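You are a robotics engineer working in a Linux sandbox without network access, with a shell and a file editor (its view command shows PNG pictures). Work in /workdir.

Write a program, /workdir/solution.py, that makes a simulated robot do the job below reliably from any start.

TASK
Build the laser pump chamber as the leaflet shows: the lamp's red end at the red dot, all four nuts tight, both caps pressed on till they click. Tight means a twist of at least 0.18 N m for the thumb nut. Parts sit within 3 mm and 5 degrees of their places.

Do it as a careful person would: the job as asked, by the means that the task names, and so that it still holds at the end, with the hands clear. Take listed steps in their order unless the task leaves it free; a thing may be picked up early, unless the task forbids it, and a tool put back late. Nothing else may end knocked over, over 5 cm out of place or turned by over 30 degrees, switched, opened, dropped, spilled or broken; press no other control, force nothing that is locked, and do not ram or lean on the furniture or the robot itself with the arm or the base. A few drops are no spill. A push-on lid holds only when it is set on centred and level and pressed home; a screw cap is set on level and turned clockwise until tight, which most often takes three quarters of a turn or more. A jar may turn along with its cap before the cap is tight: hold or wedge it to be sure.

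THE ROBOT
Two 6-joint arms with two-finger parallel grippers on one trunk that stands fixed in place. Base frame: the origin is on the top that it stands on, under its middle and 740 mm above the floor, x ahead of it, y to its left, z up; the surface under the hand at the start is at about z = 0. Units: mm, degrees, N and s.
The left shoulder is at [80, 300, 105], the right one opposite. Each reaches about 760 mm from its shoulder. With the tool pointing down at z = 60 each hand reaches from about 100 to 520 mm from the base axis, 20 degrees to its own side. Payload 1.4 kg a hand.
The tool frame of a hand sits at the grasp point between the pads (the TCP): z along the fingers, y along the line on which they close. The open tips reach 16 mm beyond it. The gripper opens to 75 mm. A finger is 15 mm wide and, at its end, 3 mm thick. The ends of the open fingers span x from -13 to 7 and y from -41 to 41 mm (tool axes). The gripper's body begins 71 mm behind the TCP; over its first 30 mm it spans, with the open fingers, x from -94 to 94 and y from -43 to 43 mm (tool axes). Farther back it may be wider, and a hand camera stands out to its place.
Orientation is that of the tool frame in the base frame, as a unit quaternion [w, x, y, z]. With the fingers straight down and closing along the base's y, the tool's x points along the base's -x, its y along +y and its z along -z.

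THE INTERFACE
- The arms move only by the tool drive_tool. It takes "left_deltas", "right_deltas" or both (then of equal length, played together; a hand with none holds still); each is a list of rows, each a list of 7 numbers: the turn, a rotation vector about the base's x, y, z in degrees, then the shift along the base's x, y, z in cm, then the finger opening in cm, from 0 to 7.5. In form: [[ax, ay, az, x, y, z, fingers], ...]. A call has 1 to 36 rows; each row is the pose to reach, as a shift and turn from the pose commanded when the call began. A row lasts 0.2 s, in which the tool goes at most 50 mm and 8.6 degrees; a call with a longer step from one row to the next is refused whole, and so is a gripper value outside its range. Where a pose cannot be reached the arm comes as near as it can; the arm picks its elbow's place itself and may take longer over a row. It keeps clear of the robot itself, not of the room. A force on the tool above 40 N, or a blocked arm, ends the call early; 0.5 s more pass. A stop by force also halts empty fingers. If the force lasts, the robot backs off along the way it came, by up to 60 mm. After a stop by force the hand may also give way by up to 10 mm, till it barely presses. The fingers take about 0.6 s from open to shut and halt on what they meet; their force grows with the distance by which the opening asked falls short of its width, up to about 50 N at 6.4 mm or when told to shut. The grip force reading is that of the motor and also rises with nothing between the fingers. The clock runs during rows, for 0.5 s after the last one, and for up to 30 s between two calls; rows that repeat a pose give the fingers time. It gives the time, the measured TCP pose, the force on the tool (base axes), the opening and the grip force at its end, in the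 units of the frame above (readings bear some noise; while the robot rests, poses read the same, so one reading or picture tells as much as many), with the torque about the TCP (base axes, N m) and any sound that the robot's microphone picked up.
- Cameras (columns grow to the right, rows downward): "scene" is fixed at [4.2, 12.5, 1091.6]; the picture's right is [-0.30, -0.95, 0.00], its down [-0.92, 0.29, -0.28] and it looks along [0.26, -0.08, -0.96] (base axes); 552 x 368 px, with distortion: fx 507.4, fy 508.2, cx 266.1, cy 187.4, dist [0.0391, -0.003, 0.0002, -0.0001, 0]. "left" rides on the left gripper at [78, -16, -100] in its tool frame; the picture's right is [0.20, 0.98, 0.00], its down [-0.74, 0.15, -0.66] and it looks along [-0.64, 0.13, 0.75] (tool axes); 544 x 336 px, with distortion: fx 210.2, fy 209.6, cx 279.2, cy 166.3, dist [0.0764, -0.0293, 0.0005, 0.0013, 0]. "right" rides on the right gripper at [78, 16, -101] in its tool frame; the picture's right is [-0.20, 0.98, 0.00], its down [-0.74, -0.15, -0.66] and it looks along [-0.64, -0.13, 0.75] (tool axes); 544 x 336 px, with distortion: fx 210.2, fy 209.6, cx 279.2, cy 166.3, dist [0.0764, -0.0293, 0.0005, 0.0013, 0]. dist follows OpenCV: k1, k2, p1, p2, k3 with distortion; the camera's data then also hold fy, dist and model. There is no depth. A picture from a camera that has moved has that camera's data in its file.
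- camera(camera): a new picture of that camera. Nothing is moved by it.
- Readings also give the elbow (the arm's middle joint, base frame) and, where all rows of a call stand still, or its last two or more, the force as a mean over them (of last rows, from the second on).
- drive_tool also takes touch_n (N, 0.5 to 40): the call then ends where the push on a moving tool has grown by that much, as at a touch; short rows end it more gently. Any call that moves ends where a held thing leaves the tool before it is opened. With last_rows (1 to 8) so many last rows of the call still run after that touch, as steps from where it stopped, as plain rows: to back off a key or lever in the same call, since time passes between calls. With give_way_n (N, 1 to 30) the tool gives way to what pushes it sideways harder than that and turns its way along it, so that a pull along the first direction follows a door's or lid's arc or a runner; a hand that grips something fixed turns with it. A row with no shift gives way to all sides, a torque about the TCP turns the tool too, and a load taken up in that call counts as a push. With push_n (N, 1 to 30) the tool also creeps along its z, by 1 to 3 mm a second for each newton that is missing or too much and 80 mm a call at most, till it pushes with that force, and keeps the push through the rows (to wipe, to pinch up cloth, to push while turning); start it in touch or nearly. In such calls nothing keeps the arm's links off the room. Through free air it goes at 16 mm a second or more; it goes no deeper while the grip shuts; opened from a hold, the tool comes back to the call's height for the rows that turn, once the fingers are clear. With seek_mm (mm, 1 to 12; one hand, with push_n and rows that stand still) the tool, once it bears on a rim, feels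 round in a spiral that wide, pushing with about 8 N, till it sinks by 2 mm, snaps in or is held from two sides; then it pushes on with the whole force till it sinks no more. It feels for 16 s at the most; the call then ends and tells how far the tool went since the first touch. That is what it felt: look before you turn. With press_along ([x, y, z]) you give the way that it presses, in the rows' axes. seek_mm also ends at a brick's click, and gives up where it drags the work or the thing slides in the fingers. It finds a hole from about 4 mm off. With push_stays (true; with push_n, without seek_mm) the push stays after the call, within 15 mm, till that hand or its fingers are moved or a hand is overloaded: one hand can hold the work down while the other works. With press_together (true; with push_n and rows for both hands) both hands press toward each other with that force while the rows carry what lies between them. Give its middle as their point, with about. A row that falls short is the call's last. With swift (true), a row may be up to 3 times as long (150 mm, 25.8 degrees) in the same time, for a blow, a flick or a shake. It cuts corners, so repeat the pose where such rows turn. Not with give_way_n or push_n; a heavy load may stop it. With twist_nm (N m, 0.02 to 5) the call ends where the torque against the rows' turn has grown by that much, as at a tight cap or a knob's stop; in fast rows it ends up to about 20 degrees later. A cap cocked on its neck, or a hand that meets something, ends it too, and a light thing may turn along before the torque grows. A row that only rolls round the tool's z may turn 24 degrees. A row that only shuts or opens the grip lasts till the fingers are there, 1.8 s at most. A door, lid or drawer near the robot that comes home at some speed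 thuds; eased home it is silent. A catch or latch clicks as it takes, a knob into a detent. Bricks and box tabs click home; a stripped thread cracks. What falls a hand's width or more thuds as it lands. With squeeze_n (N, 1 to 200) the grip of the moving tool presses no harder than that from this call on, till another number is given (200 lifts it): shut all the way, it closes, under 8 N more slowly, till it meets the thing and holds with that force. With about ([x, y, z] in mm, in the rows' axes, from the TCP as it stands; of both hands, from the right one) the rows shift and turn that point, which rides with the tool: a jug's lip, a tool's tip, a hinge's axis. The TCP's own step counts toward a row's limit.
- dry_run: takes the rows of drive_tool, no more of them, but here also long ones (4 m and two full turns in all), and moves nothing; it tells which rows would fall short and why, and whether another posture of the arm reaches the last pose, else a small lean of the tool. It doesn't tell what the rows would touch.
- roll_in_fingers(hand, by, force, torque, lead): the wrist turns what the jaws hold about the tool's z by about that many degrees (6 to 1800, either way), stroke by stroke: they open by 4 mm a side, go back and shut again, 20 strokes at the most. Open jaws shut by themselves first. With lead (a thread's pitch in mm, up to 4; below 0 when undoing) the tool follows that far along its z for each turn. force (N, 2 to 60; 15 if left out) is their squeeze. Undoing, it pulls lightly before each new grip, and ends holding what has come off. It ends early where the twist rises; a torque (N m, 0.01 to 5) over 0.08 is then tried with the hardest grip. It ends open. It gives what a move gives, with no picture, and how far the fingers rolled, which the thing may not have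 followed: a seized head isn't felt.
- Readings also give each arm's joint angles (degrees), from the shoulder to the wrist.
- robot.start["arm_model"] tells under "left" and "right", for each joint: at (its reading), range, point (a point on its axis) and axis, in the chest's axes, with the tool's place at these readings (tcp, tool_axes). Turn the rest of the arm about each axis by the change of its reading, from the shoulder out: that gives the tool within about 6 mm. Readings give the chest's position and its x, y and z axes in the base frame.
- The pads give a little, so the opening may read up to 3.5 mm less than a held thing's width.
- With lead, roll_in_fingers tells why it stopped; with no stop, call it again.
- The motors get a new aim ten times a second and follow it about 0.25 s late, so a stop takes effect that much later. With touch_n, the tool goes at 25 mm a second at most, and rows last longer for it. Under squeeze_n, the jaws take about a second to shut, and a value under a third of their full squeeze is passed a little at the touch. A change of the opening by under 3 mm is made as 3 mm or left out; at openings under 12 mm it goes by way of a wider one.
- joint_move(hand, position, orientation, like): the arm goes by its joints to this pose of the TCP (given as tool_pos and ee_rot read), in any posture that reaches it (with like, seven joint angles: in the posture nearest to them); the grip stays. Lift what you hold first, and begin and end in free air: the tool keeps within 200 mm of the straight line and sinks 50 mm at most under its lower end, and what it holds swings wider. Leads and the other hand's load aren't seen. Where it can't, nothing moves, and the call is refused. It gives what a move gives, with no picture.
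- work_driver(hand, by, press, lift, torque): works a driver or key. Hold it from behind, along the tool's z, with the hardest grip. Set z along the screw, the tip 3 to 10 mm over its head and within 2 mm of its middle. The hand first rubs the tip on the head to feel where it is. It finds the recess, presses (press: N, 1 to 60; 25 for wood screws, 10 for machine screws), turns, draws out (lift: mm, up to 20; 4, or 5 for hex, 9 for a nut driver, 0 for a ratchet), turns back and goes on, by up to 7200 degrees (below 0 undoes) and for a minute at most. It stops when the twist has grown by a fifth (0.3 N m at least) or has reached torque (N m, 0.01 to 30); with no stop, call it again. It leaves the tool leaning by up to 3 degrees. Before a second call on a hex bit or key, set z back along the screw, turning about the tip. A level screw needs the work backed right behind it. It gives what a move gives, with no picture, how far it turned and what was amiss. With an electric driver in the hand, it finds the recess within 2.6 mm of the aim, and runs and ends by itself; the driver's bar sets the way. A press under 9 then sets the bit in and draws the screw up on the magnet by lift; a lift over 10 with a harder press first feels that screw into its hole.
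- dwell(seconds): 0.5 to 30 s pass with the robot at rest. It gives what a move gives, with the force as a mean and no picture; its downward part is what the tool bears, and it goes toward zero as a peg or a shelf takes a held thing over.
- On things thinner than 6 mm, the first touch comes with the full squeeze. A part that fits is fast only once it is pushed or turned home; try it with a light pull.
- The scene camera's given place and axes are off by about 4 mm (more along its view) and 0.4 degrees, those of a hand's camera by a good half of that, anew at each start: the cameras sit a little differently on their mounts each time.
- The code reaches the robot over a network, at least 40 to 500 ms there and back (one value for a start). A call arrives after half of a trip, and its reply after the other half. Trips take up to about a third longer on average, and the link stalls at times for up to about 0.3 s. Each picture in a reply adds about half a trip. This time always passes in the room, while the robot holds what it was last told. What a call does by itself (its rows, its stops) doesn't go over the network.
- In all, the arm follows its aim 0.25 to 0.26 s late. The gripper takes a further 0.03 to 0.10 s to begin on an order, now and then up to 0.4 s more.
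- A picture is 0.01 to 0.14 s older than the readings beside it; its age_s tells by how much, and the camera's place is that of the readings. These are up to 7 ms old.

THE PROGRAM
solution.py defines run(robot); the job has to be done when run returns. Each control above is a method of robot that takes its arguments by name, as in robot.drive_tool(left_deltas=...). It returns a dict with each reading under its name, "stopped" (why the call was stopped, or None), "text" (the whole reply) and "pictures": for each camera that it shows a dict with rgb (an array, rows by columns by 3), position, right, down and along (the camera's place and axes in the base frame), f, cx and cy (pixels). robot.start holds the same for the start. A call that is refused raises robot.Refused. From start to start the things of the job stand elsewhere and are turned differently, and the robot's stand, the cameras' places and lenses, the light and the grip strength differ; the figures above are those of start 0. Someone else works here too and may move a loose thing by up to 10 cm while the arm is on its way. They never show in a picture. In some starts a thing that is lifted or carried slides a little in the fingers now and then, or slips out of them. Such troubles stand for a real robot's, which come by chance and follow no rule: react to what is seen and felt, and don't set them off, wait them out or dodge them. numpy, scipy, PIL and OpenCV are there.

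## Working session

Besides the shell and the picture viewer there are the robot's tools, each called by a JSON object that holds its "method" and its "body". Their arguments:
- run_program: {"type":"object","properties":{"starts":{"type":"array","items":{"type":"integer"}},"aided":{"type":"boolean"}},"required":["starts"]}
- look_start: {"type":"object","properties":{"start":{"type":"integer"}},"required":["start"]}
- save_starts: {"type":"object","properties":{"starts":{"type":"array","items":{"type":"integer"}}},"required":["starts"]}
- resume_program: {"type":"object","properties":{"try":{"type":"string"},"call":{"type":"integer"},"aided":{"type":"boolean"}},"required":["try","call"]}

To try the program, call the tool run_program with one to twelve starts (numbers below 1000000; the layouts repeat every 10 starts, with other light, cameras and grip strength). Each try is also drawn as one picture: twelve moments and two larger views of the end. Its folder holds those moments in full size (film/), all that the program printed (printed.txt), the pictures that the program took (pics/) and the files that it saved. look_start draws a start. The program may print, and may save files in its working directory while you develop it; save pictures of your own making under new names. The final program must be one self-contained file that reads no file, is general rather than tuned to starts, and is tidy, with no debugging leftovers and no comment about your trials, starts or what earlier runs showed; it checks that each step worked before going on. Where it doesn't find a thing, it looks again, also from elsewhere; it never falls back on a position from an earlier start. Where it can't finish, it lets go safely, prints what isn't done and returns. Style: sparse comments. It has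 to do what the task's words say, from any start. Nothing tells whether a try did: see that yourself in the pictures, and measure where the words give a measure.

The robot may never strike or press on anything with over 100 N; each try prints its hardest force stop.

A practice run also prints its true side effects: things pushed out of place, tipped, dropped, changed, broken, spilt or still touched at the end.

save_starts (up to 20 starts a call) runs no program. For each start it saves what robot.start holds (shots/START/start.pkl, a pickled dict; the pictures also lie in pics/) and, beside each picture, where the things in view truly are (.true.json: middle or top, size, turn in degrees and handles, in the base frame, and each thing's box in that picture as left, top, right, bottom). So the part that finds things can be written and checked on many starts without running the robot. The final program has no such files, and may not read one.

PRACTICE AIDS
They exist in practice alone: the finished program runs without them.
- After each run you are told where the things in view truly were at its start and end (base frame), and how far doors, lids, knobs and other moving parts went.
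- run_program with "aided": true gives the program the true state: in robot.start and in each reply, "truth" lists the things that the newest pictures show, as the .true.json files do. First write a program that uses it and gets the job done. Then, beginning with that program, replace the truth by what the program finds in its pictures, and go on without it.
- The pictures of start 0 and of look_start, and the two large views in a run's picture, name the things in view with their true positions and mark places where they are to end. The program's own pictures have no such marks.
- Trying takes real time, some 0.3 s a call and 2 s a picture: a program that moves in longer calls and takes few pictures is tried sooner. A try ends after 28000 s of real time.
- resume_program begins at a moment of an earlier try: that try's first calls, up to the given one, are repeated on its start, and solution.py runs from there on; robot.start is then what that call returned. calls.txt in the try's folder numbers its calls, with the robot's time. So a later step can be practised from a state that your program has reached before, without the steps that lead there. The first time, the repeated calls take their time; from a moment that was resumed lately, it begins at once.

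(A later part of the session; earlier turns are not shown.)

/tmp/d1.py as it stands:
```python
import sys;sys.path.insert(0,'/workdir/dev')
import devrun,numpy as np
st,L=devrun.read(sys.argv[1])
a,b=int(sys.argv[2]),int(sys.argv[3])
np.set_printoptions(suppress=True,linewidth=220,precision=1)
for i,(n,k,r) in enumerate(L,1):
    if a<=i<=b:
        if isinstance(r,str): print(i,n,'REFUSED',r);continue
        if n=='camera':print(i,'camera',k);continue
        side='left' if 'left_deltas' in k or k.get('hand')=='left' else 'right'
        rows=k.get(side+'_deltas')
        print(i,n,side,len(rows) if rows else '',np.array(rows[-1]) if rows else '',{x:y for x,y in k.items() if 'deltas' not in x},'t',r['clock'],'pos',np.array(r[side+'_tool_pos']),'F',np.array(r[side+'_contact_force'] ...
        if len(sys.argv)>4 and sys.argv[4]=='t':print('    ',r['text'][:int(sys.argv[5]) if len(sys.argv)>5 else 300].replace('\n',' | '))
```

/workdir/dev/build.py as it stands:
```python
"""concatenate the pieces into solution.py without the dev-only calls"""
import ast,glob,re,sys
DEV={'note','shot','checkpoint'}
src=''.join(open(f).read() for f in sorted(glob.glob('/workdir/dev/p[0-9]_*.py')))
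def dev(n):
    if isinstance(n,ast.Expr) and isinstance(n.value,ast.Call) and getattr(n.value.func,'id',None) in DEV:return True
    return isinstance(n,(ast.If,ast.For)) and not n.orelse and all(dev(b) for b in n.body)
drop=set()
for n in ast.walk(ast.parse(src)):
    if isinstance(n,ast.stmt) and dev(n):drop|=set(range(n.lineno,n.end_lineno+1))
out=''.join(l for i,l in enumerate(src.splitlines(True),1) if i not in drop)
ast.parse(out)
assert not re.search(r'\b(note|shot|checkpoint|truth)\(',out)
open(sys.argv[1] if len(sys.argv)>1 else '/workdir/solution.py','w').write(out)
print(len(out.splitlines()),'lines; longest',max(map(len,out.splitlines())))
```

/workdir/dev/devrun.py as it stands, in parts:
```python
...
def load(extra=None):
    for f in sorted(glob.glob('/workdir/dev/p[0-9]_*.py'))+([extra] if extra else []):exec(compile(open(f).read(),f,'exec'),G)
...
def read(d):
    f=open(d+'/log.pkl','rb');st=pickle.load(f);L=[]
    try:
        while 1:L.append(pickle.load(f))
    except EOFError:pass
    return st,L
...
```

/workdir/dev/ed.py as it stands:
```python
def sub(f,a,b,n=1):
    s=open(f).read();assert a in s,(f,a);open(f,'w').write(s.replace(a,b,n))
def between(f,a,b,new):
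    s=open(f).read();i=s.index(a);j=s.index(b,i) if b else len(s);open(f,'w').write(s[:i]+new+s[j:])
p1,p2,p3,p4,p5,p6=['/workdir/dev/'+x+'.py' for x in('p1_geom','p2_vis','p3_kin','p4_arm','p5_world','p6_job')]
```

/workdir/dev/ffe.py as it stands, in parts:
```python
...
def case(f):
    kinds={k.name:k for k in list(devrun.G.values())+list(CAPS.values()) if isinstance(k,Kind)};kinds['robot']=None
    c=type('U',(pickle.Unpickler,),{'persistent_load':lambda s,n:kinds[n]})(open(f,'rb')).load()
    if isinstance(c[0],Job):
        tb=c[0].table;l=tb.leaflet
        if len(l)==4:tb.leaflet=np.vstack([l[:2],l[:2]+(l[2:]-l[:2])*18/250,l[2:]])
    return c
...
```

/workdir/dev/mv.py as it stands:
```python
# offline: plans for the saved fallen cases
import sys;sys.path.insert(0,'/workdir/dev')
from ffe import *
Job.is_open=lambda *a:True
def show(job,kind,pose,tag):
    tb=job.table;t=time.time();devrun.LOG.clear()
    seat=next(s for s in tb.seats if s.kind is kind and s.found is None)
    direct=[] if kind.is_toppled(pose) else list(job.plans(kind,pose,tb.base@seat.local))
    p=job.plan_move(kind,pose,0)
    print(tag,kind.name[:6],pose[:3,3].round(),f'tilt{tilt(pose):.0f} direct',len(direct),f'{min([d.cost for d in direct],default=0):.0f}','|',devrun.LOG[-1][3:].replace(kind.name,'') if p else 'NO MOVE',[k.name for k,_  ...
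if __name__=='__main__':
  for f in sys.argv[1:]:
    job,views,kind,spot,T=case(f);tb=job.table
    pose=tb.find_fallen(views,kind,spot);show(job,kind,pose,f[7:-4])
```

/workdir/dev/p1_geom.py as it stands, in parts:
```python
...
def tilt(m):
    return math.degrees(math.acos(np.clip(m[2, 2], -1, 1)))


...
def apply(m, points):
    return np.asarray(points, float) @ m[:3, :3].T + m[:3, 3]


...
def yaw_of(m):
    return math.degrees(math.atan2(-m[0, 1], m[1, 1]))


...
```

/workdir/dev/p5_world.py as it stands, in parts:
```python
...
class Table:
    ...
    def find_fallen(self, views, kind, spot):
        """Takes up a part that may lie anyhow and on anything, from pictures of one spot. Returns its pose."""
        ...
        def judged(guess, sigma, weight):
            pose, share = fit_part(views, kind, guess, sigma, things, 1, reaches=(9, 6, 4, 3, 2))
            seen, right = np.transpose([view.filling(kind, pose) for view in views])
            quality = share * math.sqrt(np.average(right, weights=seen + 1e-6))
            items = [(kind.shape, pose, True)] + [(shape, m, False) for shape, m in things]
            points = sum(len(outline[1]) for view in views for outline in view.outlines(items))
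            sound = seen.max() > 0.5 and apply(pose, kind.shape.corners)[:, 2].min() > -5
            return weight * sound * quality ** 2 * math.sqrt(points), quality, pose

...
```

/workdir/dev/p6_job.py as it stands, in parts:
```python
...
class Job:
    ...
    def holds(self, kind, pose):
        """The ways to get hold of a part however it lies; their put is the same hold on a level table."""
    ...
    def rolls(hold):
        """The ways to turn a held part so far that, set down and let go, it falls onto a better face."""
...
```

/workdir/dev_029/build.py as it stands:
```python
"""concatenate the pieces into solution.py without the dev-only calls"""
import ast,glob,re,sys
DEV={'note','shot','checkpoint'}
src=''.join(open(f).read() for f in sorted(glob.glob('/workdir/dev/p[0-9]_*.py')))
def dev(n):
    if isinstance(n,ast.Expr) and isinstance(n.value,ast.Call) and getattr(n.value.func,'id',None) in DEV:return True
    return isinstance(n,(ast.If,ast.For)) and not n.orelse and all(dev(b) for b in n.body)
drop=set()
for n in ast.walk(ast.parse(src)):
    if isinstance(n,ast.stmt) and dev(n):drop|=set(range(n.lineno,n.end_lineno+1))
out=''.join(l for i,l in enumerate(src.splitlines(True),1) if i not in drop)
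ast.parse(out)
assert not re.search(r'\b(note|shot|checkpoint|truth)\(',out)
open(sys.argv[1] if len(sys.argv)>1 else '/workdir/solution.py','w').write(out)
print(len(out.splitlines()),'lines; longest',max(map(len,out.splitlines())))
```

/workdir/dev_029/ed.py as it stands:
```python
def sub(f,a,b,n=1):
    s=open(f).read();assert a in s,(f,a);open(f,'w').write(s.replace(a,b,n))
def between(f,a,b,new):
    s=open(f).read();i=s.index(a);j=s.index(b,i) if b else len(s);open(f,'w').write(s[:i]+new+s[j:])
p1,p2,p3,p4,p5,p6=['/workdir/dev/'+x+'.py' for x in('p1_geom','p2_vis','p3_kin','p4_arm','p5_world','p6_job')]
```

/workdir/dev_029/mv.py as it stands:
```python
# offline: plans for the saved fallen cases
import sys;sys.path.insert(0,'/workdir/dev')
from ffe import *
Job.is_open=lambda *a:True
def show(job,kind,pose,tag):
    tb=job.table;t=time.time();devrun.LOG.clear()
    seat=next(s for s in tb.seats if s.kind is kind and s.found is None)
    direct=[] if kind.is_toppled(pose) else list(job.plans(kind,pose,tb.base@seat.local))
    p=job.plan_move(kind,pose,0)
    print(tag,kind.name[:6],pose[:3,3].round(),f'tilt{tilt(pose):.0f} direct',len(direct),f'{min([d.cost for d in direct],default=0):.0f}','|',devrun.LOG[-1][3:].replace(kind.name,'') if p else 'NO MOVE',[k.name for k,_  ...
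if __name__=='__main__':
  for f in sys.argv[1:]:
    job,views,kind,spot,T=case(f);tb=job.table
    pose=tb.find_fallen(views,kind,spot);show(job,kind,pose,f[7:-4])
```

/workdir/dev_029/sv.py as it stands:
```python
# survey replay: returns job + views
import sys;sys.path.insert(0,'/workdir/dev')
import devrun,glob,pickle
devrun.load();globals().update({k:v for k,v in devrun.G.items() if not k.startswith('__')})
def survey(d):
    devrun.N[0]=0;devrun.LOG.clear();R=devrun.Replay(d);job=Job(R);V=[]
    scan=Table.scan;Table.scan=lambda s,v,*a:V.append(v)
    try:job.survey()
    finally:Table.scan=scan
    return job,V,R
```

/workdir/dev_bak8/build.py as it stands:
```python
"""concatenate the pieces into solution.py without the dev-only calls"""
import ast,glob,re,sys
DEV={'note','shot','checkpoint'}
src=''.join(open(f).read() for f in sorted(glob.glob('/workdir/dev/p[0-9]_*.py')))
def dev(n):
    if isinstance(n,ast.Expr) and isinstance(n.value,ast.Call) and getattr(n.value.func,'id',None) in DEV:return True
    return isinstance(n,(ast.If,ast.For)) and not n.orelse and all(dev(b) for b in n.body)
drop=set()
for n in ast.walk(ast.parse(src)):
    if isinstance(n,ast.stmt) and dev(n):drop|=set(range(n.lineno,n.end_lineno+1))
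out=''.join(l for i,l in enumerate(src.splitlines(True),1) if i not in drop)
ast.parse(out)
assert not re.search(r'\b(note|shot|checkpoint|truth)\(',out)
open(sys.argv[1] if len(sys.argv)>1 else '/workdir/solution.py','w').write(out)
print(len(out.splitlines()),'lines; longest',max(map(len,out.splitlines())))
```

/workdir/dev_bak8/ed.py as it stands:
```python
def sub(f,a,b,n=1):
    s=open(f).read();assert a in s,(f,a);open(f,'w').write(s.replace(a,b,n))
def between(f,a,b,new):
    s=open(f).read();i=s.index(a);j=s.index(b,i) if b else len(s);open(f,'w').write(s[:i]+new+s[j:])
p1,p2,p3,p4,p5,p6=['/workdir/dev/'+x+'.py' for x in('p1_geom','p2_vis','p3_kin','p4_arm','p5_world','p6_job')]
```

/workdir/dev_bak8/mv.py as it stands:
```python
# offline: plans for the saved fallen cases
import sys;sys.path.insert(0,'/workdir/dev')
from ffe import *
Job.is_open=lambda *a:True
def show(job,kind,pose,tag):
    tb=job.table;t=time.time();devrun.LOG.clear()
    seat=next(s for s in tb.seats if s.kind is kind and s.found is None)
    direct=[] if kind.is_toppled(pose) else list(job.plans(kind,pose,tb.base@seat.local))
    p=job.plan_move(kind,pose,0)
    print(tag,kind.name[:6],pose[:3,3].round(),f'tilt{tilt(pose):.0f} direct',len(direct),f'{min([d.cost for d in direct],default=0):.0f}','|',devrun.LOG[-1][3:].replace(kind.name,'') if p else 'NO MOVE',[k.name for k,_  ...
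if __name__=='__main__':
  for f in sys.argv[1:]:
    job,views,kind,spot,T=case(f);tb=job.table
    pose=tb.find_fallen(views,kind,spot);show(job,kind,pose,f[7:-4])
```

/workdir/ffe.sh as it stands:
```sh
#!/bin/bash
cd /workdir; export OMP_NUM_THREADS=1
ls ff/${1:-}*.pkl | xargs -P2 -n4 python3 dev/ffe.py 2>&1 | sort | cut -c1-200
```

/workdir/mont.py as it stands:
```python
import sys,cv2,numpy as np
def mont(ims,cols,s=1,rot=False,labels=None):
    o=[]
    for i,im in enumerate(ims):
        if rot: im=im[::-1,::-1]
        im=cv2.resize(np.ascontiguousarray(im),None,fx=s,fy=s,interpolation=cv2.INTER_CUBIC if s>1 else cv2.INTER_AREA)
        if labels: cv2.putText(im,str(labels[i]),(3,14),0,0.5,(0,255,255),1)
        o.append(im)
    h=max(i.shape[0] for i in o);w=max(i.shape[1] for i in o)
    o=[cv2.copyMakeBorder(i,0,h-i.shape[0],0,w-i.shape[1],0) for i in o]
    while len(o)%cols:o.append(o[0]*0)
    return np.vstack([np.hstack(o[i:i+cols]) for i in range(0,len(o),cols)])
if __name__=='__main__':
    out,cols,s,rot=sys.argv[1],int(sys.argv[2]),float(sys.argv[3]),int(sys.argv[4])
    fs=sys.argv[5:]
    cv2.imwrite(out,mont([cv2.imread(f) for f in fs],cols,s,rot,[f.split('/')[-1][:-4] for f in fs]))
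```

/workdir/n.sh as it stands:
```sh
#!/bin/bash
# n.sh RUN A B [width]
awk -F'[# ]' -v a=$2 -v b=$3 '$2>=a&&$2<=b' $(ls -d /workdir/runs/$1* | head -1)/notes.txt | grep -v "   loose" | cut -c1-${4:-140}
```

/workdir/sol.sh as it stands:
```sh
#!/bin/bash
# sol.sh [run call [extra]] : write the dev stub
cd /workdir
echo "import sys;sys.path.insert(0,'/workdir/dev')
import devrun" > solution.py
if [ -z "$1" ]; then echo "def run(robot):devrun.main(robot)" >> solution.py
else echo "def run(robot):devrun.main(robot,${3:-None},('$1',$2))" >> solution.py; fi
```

```bash
cd /workdir; time ./ffe.sh 029
```

```text
029_60_108 flat r q0.52 tilt0 err[ 7. -1. -0.] T ([430, 171, 7], 0) 4s
029_60_155 laser  q0.46 tilt1 err[ 8. -1. -1.] T ([463, 170, 9], 137) 9s
029_60_161 laser  q0.47 tilt0 err[ 8. -1. -1.] T ([463, 170, 9], 137) 14s
029_60_204 lamp q0.47 tilt1 err[ 9.  3. -1.] T ([284, 288, 20], 45) 17s
029_60_247 arched q0.70 tilt1 err[11.  0. -0.] T ([433, 342, 15], 0) 5s
029_60_293 clamp q0.54 tilt12 err[ 0.  1. -1.] T ([330, -165, 19], 13) 6s
029_60_479 thumb  q0.74 tilt0 err[ 0. -0. -1.] T ([366, -160, 8], 0) 5s
029_60_485 thumb  q0.70 tilt0 err[ 0.  0. -1.] T ([366, -160, 8], 0) 8s
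029_60_619 blue c q0.46 tilt90 err[ 6.  1. -0.] T ([382, 86, 29], 90) 8s
029_62_120 saddle q0.46 tilt0 err[-0.  2.  0.] T ([179, -262, 12], 0) 6s
029_62_173 saddle q0.51 tilt1 err[ 2.  2. -3.] T ([229, -272, 12], 0) 2s
029_62_267 lamp q0.60 tilt0 err[ 2.  1. -0.] T ([320, -49, 44], 9) 20s
029_62_320 clamp q0.64 tilt1 err[ 1. -0. -1.] T ([375, -282, 9], 0) 6s
029_62_326 clamp q0.53 tilt1 err[-0.  0. -1.] T ([375, -282, 9], 0) 12s
029_62_369 clamp q0.70 tilt1 err[ 2.  0. -1.] T ([459, -53, 24], 0) 9s
029_62_376 clamp q0.60 tilt0 err[ 2. -0. -1.] T ([459, -53, 24], 0) 13s
029_62_470 thumb  q0.70 tilt0 err[ 3. -0. -1.] T ([462, -47, 8], 0) 7s
029_62_476 thumb  q0.63 tilt0 err[ 2. -0. -1.] T ([462, -47, 8], 0) 11s
029_63_104 saddle q0.53 tilt0 err[-0. -1. -0.] T ([338, -76, 32], 0) 6s
029_64_114 saddle q0.57 tilt1 err[1. 0. 1.] T ([197, -118, 12], 0) 4s
029_64_159 flat r q0.79 tilt157 err[ 0. -1. -1.] T ([431, 55, 17], 157) 4s
029_64_165 flat r q0.71 tilt157 err[-0. -1. -0.] T ([431, 55, 17], 157) 7s
029_64_218 laser  q0.54 tilt0 err[ 3.  1. -3.] T ([476, 158, 9], 39) 5s
029_64_224 laser  q0.51 tilt0 err[-0. -1. -0.] T ([476, 158, 9], 39) 6s
029_64_59 saddle q0.75 tilt90 err[-0. -1. -1.] T ([345, -218, 9], 90) 5s
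029_65_109 flat r q0.62 tilt0 err[ 0.  0. -1.] T ([436, 147, 7], 0) 4s
029_65_177 lamp q0.58 tilt16 err[ 1.  0. -1.] T ([322, 57, 32], 160) 12s
029_65_217 arched q0.74 tilt180 err[ 1. -0. -0.] T ([399, 102, 15], 180) 8s
029_65_225 arched q0.69 tilt180 err[ 0. -0. -1.] T ([399, 102, 15], 180) 13s
029_67_110 saddle q0.69 tilt0 err[ 1. -3. -1.] T ([389, -136, 12], 0) 6s
029_67_161 flat r q0.65 tilt1 err[ 1. -3.  1.] T ([422, 195, 7], 0) 4s
029_67_208 laser  q0.52 tilt0 err[ 2. -3. -2.] T ([477, 118, 9], 114) 6s
029_67_214 laser  q0.52 tilt0 err[ 2. -3. -1.] T ([477, 118, 9], 114) 9s
029_67_235 laser  q0.51 tilt0 err[ 2. -3. -2.] T ([471, 116, 9], 119) 7s
029_67_305 arched q0.66 tilt0 err[ 2. -3. -1.] T ([440, 148, 15], 0) 6s
029_67_350 clamp q0.50 tilt91 err[ 1. -3. -1.] T ([291, -193, 9], 90) 9s
029_67_356 clamp q0.55 tilt91 err[ 1. -3. -1.] T ([291, -193, 9], 90) 10s
029_67_428 clamp q0.60 tilt0 err[ 0. -2.  1.] T ([258, -170, 9], 0) 7s
029_67_449 clamp q0.66 tilt0 err[ 1. -2.  0.] T ([254, -169, 9], 0) 6s
029_67_507 cover q0.64 tilt0 err[-0. -4. -3.] T ([448, -238, 13], 0) 5s
029_67_678 blue c q0.68 tilt180 err[ 1. -3. -1.] T ([451, 142, 11], 180) 5s
029_67_702 blue c q0.56 tilt90 err[ 2. -3. -1.] T ([472, 239, 9], 90) 4s
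029_67_727 blue c q0.59 tilt0 err[ 2. -3. -1.] T ([470, 360, 11], 0) 4s
029_67_778 orange q0.48 tilt4 err[ -15.  -21. -109.] T ([384, -91, 118], 3) 7s
029_67_81 saddle q0.70 tilt77 err[ 1. -3. -1.] T ([386, -164, 15], 77) 7s
029_67_87 saddle q0.70 tilt79 err[ 1. -2. -1.] T ([386, -164, 15], 77) 10s
real	3m0.461s
user	5m44.491s
sys	0m2.412s
```

```bash
cd /workdir; ./n.sh 029_start67 770 830 230 | grep -v "colour"; D=1 OMP_NUM_THREADS=1 python3 dev/ffe.py ff/029_67_778.pkl | cut -c1-300; python3 mont.py v/a.png 3 0.45 0 /tmp/shots/*
```

```text
#770 DROP orange cap 0.82 [386.2 -92.8 106.3]
#771 PRINT Trouble with the orange cap: test drop.
#778 fallen 19 [np.float32(19.0), np.float32(85.0)] ['(1.22 0.39 [368.3 -112.2 -1.7] 0.03)', '(0.95 0.34 [368.7 -109.9 -1.0] 0.06)', '(0.95 0.31 [368.4 -109.2 21.3] 179.94)']
#778   lies [368.6 -111.5 -1.9] 2.23 Terr[-139.6 96.1 -0.1]y96t90
#778 PRINT Trouble with the orange cap: the orange cap cannot be gripped where it seems to lie.
#785 fallen 18 [np.float32(19.0), np.float32(53.0)] ['(1.36 0.42 [368.6 -109.0 -0.6] 0.05)', '(1.09 0.34 [368.4 -108.7 20.9] 179.97)', '(0.73 0.30 [360.9 -113.5 -1.7] 0.06)']
#785   lies [369.0 -104.0 -0.8] 14.12 Terr[-139.2 101.3 0.7]y96t90
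#785 PRINT Trouble with the orange cap: the orange cap cannot be gripped where it seems to lie.
#793 fallen 19 [np.float32(19.0), np.float32(85.0)] ['(0.91 0.31 [368.8 -109.7 21.0] 179.96)', '(0.75 0.23 [359.1 -109.3 37.1] 179.82)', '(0.67 0.24 [359.1 -109.3 16.0] 0.14)']
#793   lies [360.6 -108.5 7.0] 16.04 Terr[-147.8 96.5 8.3]y96t90
#795 plan orange cap 2.36 right 16 32.69 [6.5 -1.8 28.8] 7.23 15.00 [320.0 -300.0 28.6] 25.00
#797 refit orange cap 0.47 1.00 0.52 [-3.5 -1.9 0.4 -0.4 -1.4 -0.4] Terr[-151.6 94.8 8.7]y96t90
#800 refit orange cap 0.40 0.99 0.22 [0.1 -3.0 -0.1 0.0 -0.0 0.0] Terr[-151.5 91.8 8.6]y96t90
#803 gripped [-0.4 -0.1 -3.2 0.1 0.3 0.1] [0.7 -0.7 0.7 -0.3 0.0 -0.9] 23.20
#805 PRINT Trouble with the orange cap: the fingers did not close on the orange cap.
#814 fallen 26 [np.float32(19.0), np.float32(53.0)] ['(1.00 0.32 [368.9 -110.0 19.7] 179.98)', '(0.99 0.35 [368.7 -108.5 -1.2] 0.02)', '(0.98 0.32 [368.9 -110.1 19.6] 179.99)']
#814   lies [368.3 -111.9 -2.1] 1.47 Terr[-139.9 96.0 -0.4]y96t90
#814 PRINT Trouble with the orange cap: the orange cap cannot be gripped where it seems to lie.
#822 fallen 23 [np.float32(19.0), np.float32(53.0)] ['(1.15 0.37 [366.2 -106.7 1.1] 0.05)', '(0.86 0.33 [368.7 -110.5 -1.7] 0.08)', '(0.84 0.29 [368.7 -109.6 20.2] 179.96)']
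#822   lies [366.2 -106.7 1.1] 0.05 Terr[-141.8 101.3 2.9]y96t90
#822 PRINT Trouble with the orange cap: the orange cap cannot be gripped where it seems to lie.
#828 fallen 14 [np.float32(19.0), np.float32(85.0)] ['(1.15 0.38 [366.7 -106.6 -0.3] 0.08)', '(0.81 0.33 [368.7 -112.3 -1.7] 0.03)', '(0.65 0.23 [346.9 -115.3 23.5] 90.26)']
#828   lies [365.3 -104.8 -1.2] 6.03 Terr[-142.0 102.3 0.5]y96t90
#828 PRINT Trouble with the orange cap: the orange cap cannot be gripped where it seems to lie.
029_67_778 orange q0.61 tilt33 err[-3. -2.  1.] T ([508, -208, 9], 90) 4s
#0 fallen 21 [np.float32(19.0), np.float32(85.0)] ['(1.22 0.39 [368.3 -112.2 -1.7] 0.03)', '(0.95 0.34 [368.7 -109.9 -1.0] 0.06)', '(0.95 0.31 [368.4 -109.2 21.3] 179.94)']
#0   colour ['(2.92 0.59 [507.4 -214.5 0.3] 30.09)', '(0.93 0.35 [360.3 -113.6 8.2] 2.13)', '(0.92 0.34 [359.7 -113.7 8.7] 3.18)']
#0   loose ['(3.18 0.61 [507.5 -214.8 0.9] 32.63)', '(3.10 0.60 [507.4 -214.7 0.9] 32.35)', '(3.06 0.60 [507.4 -214.8 1.0] 32.71)']
#0 PRINT 029_67_778 orange q0.61 tilt33 err[-3. -2.  1.] T ([508, -208, 9] 90) 4s
```

View /workdir/v/a.png

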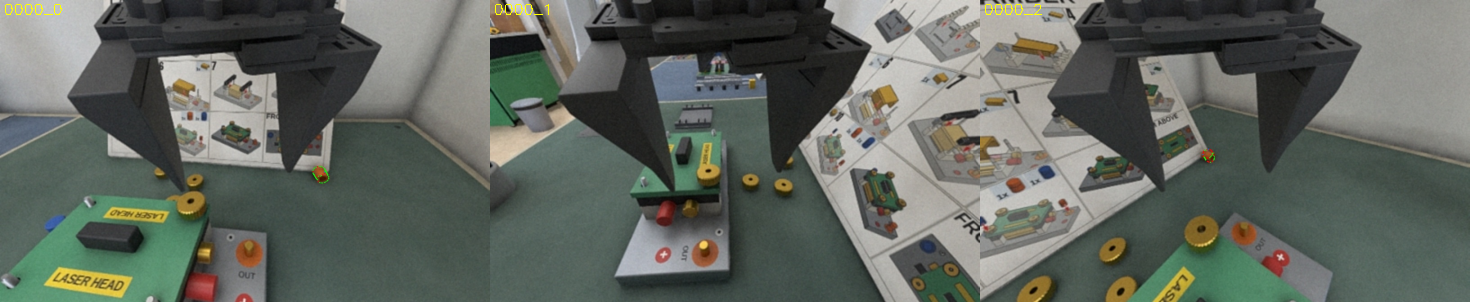

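```bash
cd /workdir; cat > /tmp/e.py <<'E'
exec(open('/workdir/dev/ed.py').read())
sub(p5,'''            sound = seen.max() > 0.5 and apply(pose, kind.shape.corners)[:, 2].min() > -5
''','''            local = apply(inv(self.base) @ pose, kind.shape.corners)
            sound = seen.max() > 0.5 and (local[:, 2] + PLATE * (np.abs(local[:, :2]) > (50, 120)).any(1)).min() > -5
''')
E
python3 /tmp/e.py; export OMP_NUM_THREADS=1; time (for c in 029_60_619 029_63_104 029_64_165 029_65_225 029_67_678 029_67_702 029_67_778 027_68_618 027_66_472 029_64_59 029_67_356 029_67_87 027_64_58 027_60_107; do echo ff/$c.pkl; done | xargs -P2 -n1 python3 dev/mv.py 2>&1 | cut -c1-220)
```

```text
63_104 saddle [338. -77.  20.] tilt0 direct 0 0 | NO MOVE [] 3s
60_619 blue c [390.  97.  29.] tilt90 direct 0 0 | plan  2.27 left 16 0.04 [0.0 17.0 10.8] 78.74 -0.00 [440.0 300.0 25.8] 0.00 [] 4s
64_165 flat r [433.  56.  23.] tilt157 direct 0 0 | plan  6.43 left 16 40.59 [0.0 -38.9 -6.5] -47.10 120.00 [470.0 360.0 76.5] 77.00 ['blue cap'] 2s
65_225 arched [399. 102.  29.] tilt180 direct 0 0 | plan  2.75 left 16 0.11 [0.0 -29.0 2.2] -6.36 -30.00 [410.0 300.0 28.2] 0.00 ['blue cap'] 2s
67_678 blue c [452. 139.  21.] tilt180 direct 0 0 | plan  3.77 left 16 0.42 [0.0 -0.0 -6.2] 15.00 -15.00 [440.0 330.0 21.0] 64.00 [] 6s
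67_702 blue c [472. 246.   8.] tilt90 direct 0 0 | plan  2.48 left 16 0.28 [0.0 17.0 10.8] 14.48 30.00 [470.0 270.0 21.0] 64.00 [] 4s
67_778 orange [ 508. -215.    1.] tilt33 direct 9 5 | plan  1.23 right 16 32.63 [0.0 0.0 25.0] 31.72 -0.00 [440.0 -300.0 24.8] 0.00 [] 7s
68_618 thumb  [420. -41.  13.] tilt90 direct 0 0 | plan  4.26 right 10 0.09 [0.0 17.0 7.5] -65.11 -0.00 [440.0 -180.0 21.0] 64.00 [] 4s
66_472 clamp [426.  21.  17.] tilt179 direct 0 0 | plan  4.29 right 16 1.06 [-12.7 0.0 -8.0] -59.40 60.00 [320.0 -300.0 21.0] 64.00 ['thumb nut', 'thumb nut'] 3s
64_59 saddle [ 347. -230.    8.] tilt90 direct 0 0 | plan  11.94 right 16 0.28 [0.0 17.0 12.0] 9.95 -60.00 [260.0 -300.0 22.2] 64.00 ['clamp'] 2s
67_356 clamp [ 292. -205.    9.] tilt91 direct 0 0 | plan  3.43 right 16 1.08 [0.0 17.0 9.0] 2.63 -0.00 [260.0 -180.0 21.0] 64.00 [] 2s
67_87 saddle [ 391. -155.   12.] tilt79 direct 0 0 | plan  4.98 right 16 11.82 [-0.0 17.0 12.0] -18.03 60.00 [230.0 -180.0 22.2] 64.00 ['cover'] 2s
64_58 saddle [ 327. -126.   29.] tilt90 direct 0 0 | plan  18.30 right 16 11.95 [-3.3 17.8 12.0] 11.73 90.00 [230.0 -30.0 22.9] 64.61 [] 2s
60_107 flat r [424. 132.   1.] tilt1 direct 0 0 | plan  3.37 left 16 0.68 [0.0 -34.0 19.5] -59.62 -30.00 [440.0 180.0 19.5] 0.00 ['blue cap'] 3s
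real	1m18.031s
user	2m31.125s
sys	0m1.574s
```

```bash
cd /workdir; grep "lies" runs/029_start60/notes.txt | tail -8 | cut -c1-100; cat > /tmp/t.py <<'E'
import sys;sys.path.insert(0,'/workdir/dev')
from mv import *
job,views,kind,spot,T=case('ff/029_65_225.pkl');tb=job.table
for kind,lie in ((ARCH,2),(ARCH,1),(FLAT,1),(NUT,2)):
  for x,y,yaw in ((410,300,0),(410,300,60),(300,-280,100)):
    tb.sightings=[];tb.rests=[]
    for s in tb.seats:
        if s.kind is kind:s.found=None
    pose=at(x,y,0,yaw)@kind.lies[lie];tb.sightings=[(1,kind,pose)]
    H=list(job.holds(kind,pose));R=[r for h in H for r in job.rolls(h)]
    print(len(H),len(R),sorted({(round(180-tilt(r.take)),round(180-tilt(r.put)),round(apply(r.put@inv(r.take)@pose,kind.shape.corners)[:,2].min()),round(tilt(r.put@inv(r.take)@pose))) for r in R}))
    show(job,kind,pose,'')
E
OMP_NUM_THREADS=1 python3 /tmp/t.py 2>&1 | cut -c1-200
```

```text
#619   lies [390.4 97.3 28.7] 90.04 Terr[6.3 0.7 -0.3]y-12t90
#625   lies [390.2 97.3 29.4] 89.94 Terr[5.8 0.8 0.4]y-12t90
#631   lies [385.8 77.2 29.3] 90.27 Terr[6.2 1.6 0.3]y-12t90
#637   lies [390.5 97.4 28.4] 89.90 Terr[6.2 0.9 -0.6]y-12t90
#643   lies [390.4 97.7 29.2] 90.13 Terr[6.1 1.2 0.2]y-12t90
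#649   lies [390.4 97.2 29.2] 89.88 Terr[6.1 0.7 0.2]y-12t90
#655   lies [390.5 97.3 29.4] 89.95 Terr[6.0 0.9 0.4]y-12t90
#661   lies [390.6 97.4 28.3] 90.00 Terr[6.5 0.9 -0.7]y-12t90
9 1 [(38, 77, 0, 65)]
 arched [410. 300.  30.] tilt180 direct 0 0 | plan  1.88 left 16 38.00 [0.0 38.9 2.2] -0.00 120.00 [350.0 300.0 76.5] 77.00 [] 3s
14 2 [(36, 79, 13, 65), (38, 77, 0, 65)]
 arched [410. 300.  30.] tilt180 direct 0 0 | plan  2.07 left 16 38.00 [-0.0 38.9 2.2] 60.00 120.00 [350.0 300.0 76.5] 77.00 [] 3s
12 0 []
 arched [ 300. -280.   30.] tilt180 direct 0 0 | plan  0.20 right 16 0.00 [0.0 29.0 2.2] -80.00 -0.00 [320.0 -300.0 28.2] 0.00 [] 3s
5 5 [(0, 64, 0, 26), (12, 65, 0, 26), (25, 67, 0, 26), (38, 70, 8, 26)]
 arched [410. 300.  27.] tilt90 direct 0 0 | plan  0.35 left 16 0.00 [17.0 0.0 15.2] -0.00 30.00 [410.0 300.0 32.9] 64.00 [] 4s
11 11 [(0, 64, 0, 26), (12, 65, 0, 26), (25, 67, 0, 26), (25, 67, 8, 26), (36, 69, 18, 26), (38, 70, 8, 26)]
 arched [410. 300.  27.] tilt90 direct 0 0 | plan  0.35 left 16 0.00 [17.0 0.0 15.2] 60.00 30.00 [410.0 300.0 32.9] 64.00 [] 4s
14 14 [(0, 64, 0, 26), (12, 65, 0, 26), (25, 67, 0, 26), (25, 67, 8, 26), (36, 69, 18, 26), (38, 70, 8, 26)]
 arched [ 300. -280.   27.] tilt90 direct 0 0 | plan  2.38 right 16 0.00 [17.0 0.0 15.2] -80.00 -60.00 [350.0 -270.0 32.9] 64.00 [] 4s
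9 1 [(38, 77, 4, 65)]
 flat r [410. 300.  13.] tilt180 direct 0 0 | plan  1.97 left 16 38.00 [0.0 38.9 -6.5] -0.00 120.00 [350.0 300.0 76.5] 77.00 [] 3s
14 2 [(36, 79, 16, 65), (38, 77, 4, 65)]
 flat r [410. 300.  13.] tilt180 direct 0 0 | plan  2.13 left 16 38.00 [-0.0 38.9 -6.5] 60.00 120.00 [350.0 300.0 76.5] 77.00 [] 3s
12 0 []
 flat r [ 300. -280.   13.] tilt180 direct 0 0 | plan  0.20 right 16 0.00 [0.0 29.0 -6.5] -80.00 -0.00 [320.0 -300.0 19.5] 0.00 [] 3s
14 24 [(0, 64, 0, 116), (12, 65, 1, 116), (12, 65, 8, 116), (25, 47, 0, 108), (25, 47, 1, 108), (25, 67, 6, 116), (36, 36, 0, 108), (38, 34, 0, 108)]
 thumb  [410. 300.  15.] tilt180 direct 0 0 | plan  0.19 left 16 0.00 [0.0 0.0 -9.5] -0.00 -30.00 [410.0 300.0 21.8] 64.00 [] 5s
14 24 [(0, 64, 0, 116), (12, 65, 1, 116), (12, 65, 8, 116), (25, 47, 0, 108), (25, 47, 1, 108), (25, 67, 6, 116), (36, 36, 0, 108), (38, 34, 0, 108)]
 thumb  [410. 300.  15.] tilt180 direct 0 0 | plan  0.19 left 16 0.00 [0.0 0.0 -9.5] 60.00 -30.00 [410.0 300.0 21.8] 64.00 [] 5s
16 26 [(0, 64, 0, 116), (12, 65, 1, 116), (12, 65, 8, 116), (25, 47, 0, 108), (25, 47, 1, 108), (25, 67, 6, 116), (25, 67, 7, 116), (36, 36, 0, 108), (38, 34, 0, 108)]
 thumb  [ 300. -280.   15.] tilt180 direct 0 0 | plan  2.30 right 16 0.00 [0.0 0.0 -9.5] -5.00 -45.00 [290.0 -240.0 21.5] 64.00 [] 5s
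```

```bash
cd /workdir; python3 dev/d1.py runs/029_start60 617 632 | cut -c1-110; cat > /tmp/t.py <<'E'
import sys;sys.path.insert(0,'/workdir/dev')
from mv import *
job,views,kind,spot,T=case('ff/029_60_619.pkl');tb=job.table
pose=tb.find_fallen(views,kind,spot)
print(inv(tb.base)@pose)
for d in ((0,0),(-1,0),(0,-1),(-1,-1),(1,1)):
    p=at(*d)@pose;tb.sightings=[(1,kind,p)]
    print(d,[(h.arm.side[0],round(h.cost),h.width,h.spare,round(180-tilt(h.take)),round(yaw_of(h.take))) for h in job.holds(kind,p)])
E
OMP_NUM_THREADS=1 python3 /tmp/t.py 2>&1 | cut -c1-300
```

```text
617 drive_tool left 36 [  28.1    8.  -166.4    3.     4.5   -1.1    7.5] {} t 1373.0 pos [395.2 120.   99.6] 
618 drive_tool left 4 [  0.2   0.2 -11.    0.5  -0.7  -0.    7.5] {} t 1374.4 pos [400.2 112.9 100.1] F [-0.4 
619 camera {'camera': 'left'}
620 drive_tool left 31 [-28.2   0.6 136.9  -4.3  -4.1   3.8   7.5] {} t 1391.8 pos [355.9  72.  134.5] F [ 0.8
621 camera {'camera': 'left'}
622 drive_tool left 14 [  4.1  -3.1 -58.7   1.3   2.3   0.3   7.5] {} t 1395.5 pos [367.3  92.5 140.1] F [ 3.4
623 camera {'camera': 'left'}
624 drive_tool left 14 [  4.5  -3.3 -60.4  -2.7   0.1  -0.4   7.5] {} t 1399.2 pos [344.6  96.  136.1] F [ 0.8
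625 camera {'camera': 'left'}
626 drive_tool left 18 [-5.4  4.2 79.3  1.7 -0.7  0.2  7.5] {} t 1410.2 pos [358.3  87.5 137.8] F [ 0.7 -0.6  
627 camera {'camera': 'left'}
628 drive_tool left 14 [  4.4  -3.2 -58.5   2.7   1.3  -0.1   7.5] {} t 1413.9 pos [386.4 101.  137.1] F [-1.5
629 camera {'camera': 'left'}
630 drive_tool left 31 [-10.5   7.3 138.5  -2.4  -4.5  -0.1   7.5] {} t 1421.2 pos [362.2  55.9 137.3] F [-1.1
631 camera {'camera': 'left'}
632 drive_tool left 22 [  7.8  -5.3 -99.1   0.6   4.   -0.8   7.5] {} t 1432.8 pos [368.   95.3 127.6] F [ 0.7
[[ 0.98 -0.   -0.17 51.57]
 [-0.17 -0.   -0.98 96.99]
 [-0.    1.   -0.    8.46]
 [ 0.    0.    0.    1.  ]]
(0, 0) [('l', 3, np.float64(18.0), 16, 0, 79), ('l', 7, np.float64(18.0), 16, 25, -101), ('l', 10, np.float64(18.0), 16, 38, -101), ('l', 7, np.float64(18.0), 16, 12, 79), ('l', 14, np.float64(18.0), 6, 25, 79), ('l', 16, np.float64(18.0), 6, 36, 79)]
(-1, 0) [('l', 3, np.float64(18.0), 16, 0, 79), ('l', 7, np.float64(18.0), 16, 25, -101), ('l', 10, np.float64(18.0), 16, 38, -101), ('l', 7, np.float64(18.0), 16, 12, 79), ('l', 14, np.float64(18.0), 16, 25, 79), ('l', 21, np.float64(18.0), 6, 36, 79)]
(0, -1) [('l', 3, np.float64(18.0), 16, 0, 79), ('l', 7, np.float64(18.0), 16, 25, -101), ('l', 10, np.float64(18.0), 16, 38, -101), ('l', 5, np.float64(18.0), 16, 12, 79), ('l', 12, np.float64(18.0), 16, 25, 79), ('l', 16, np.float64(18.0), 6, 36, 79)]
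(-1, -1) [('l', 3, np.float64(18.0), 16, 0, 79), ('l', 7, np.float64(18.0), 16, 25, -101), ('l', 10, np.float64(18.0), 16, 38, -101), ('l', 5, np.float64(18.0), 16, 12, 79), ('l', 12, np.float64(18.0), 16, 25, 79), ('l', 21, np.float64(18.0), 6, 36, 79)]
(1, 1) [('l', 4, np.float64(18.0), 16, 0, 79), ('l', 9, np.float64(18.0), 16, 25, -101), ('l', 12, np.float64(18.0), 16, 38, -101), ('l', 7, np.float64(18.0), 16, 12, 79), ('l', 14, np.float64(18.0), 6, 25, 79), ('l', 16, np.float64(18.0), 6, 36, 79)]
```

```bash
cd /workdir; ./sol.sh; cp -r dev dev_030; cat > /tmp/t.py <<'E'
import sys;sys.path.insert(0,'/workdir/dev')
import devrun;devrun.load();print('ok')
E
python3 /tmp/t.py; python3 dev/build.py /tmp/s.py; python3 -m pyflakes /tmp/s.py 2>&1 | head
```

```text
ok
1778 lines; longest 129
python3.13: No module named pyflakes
```

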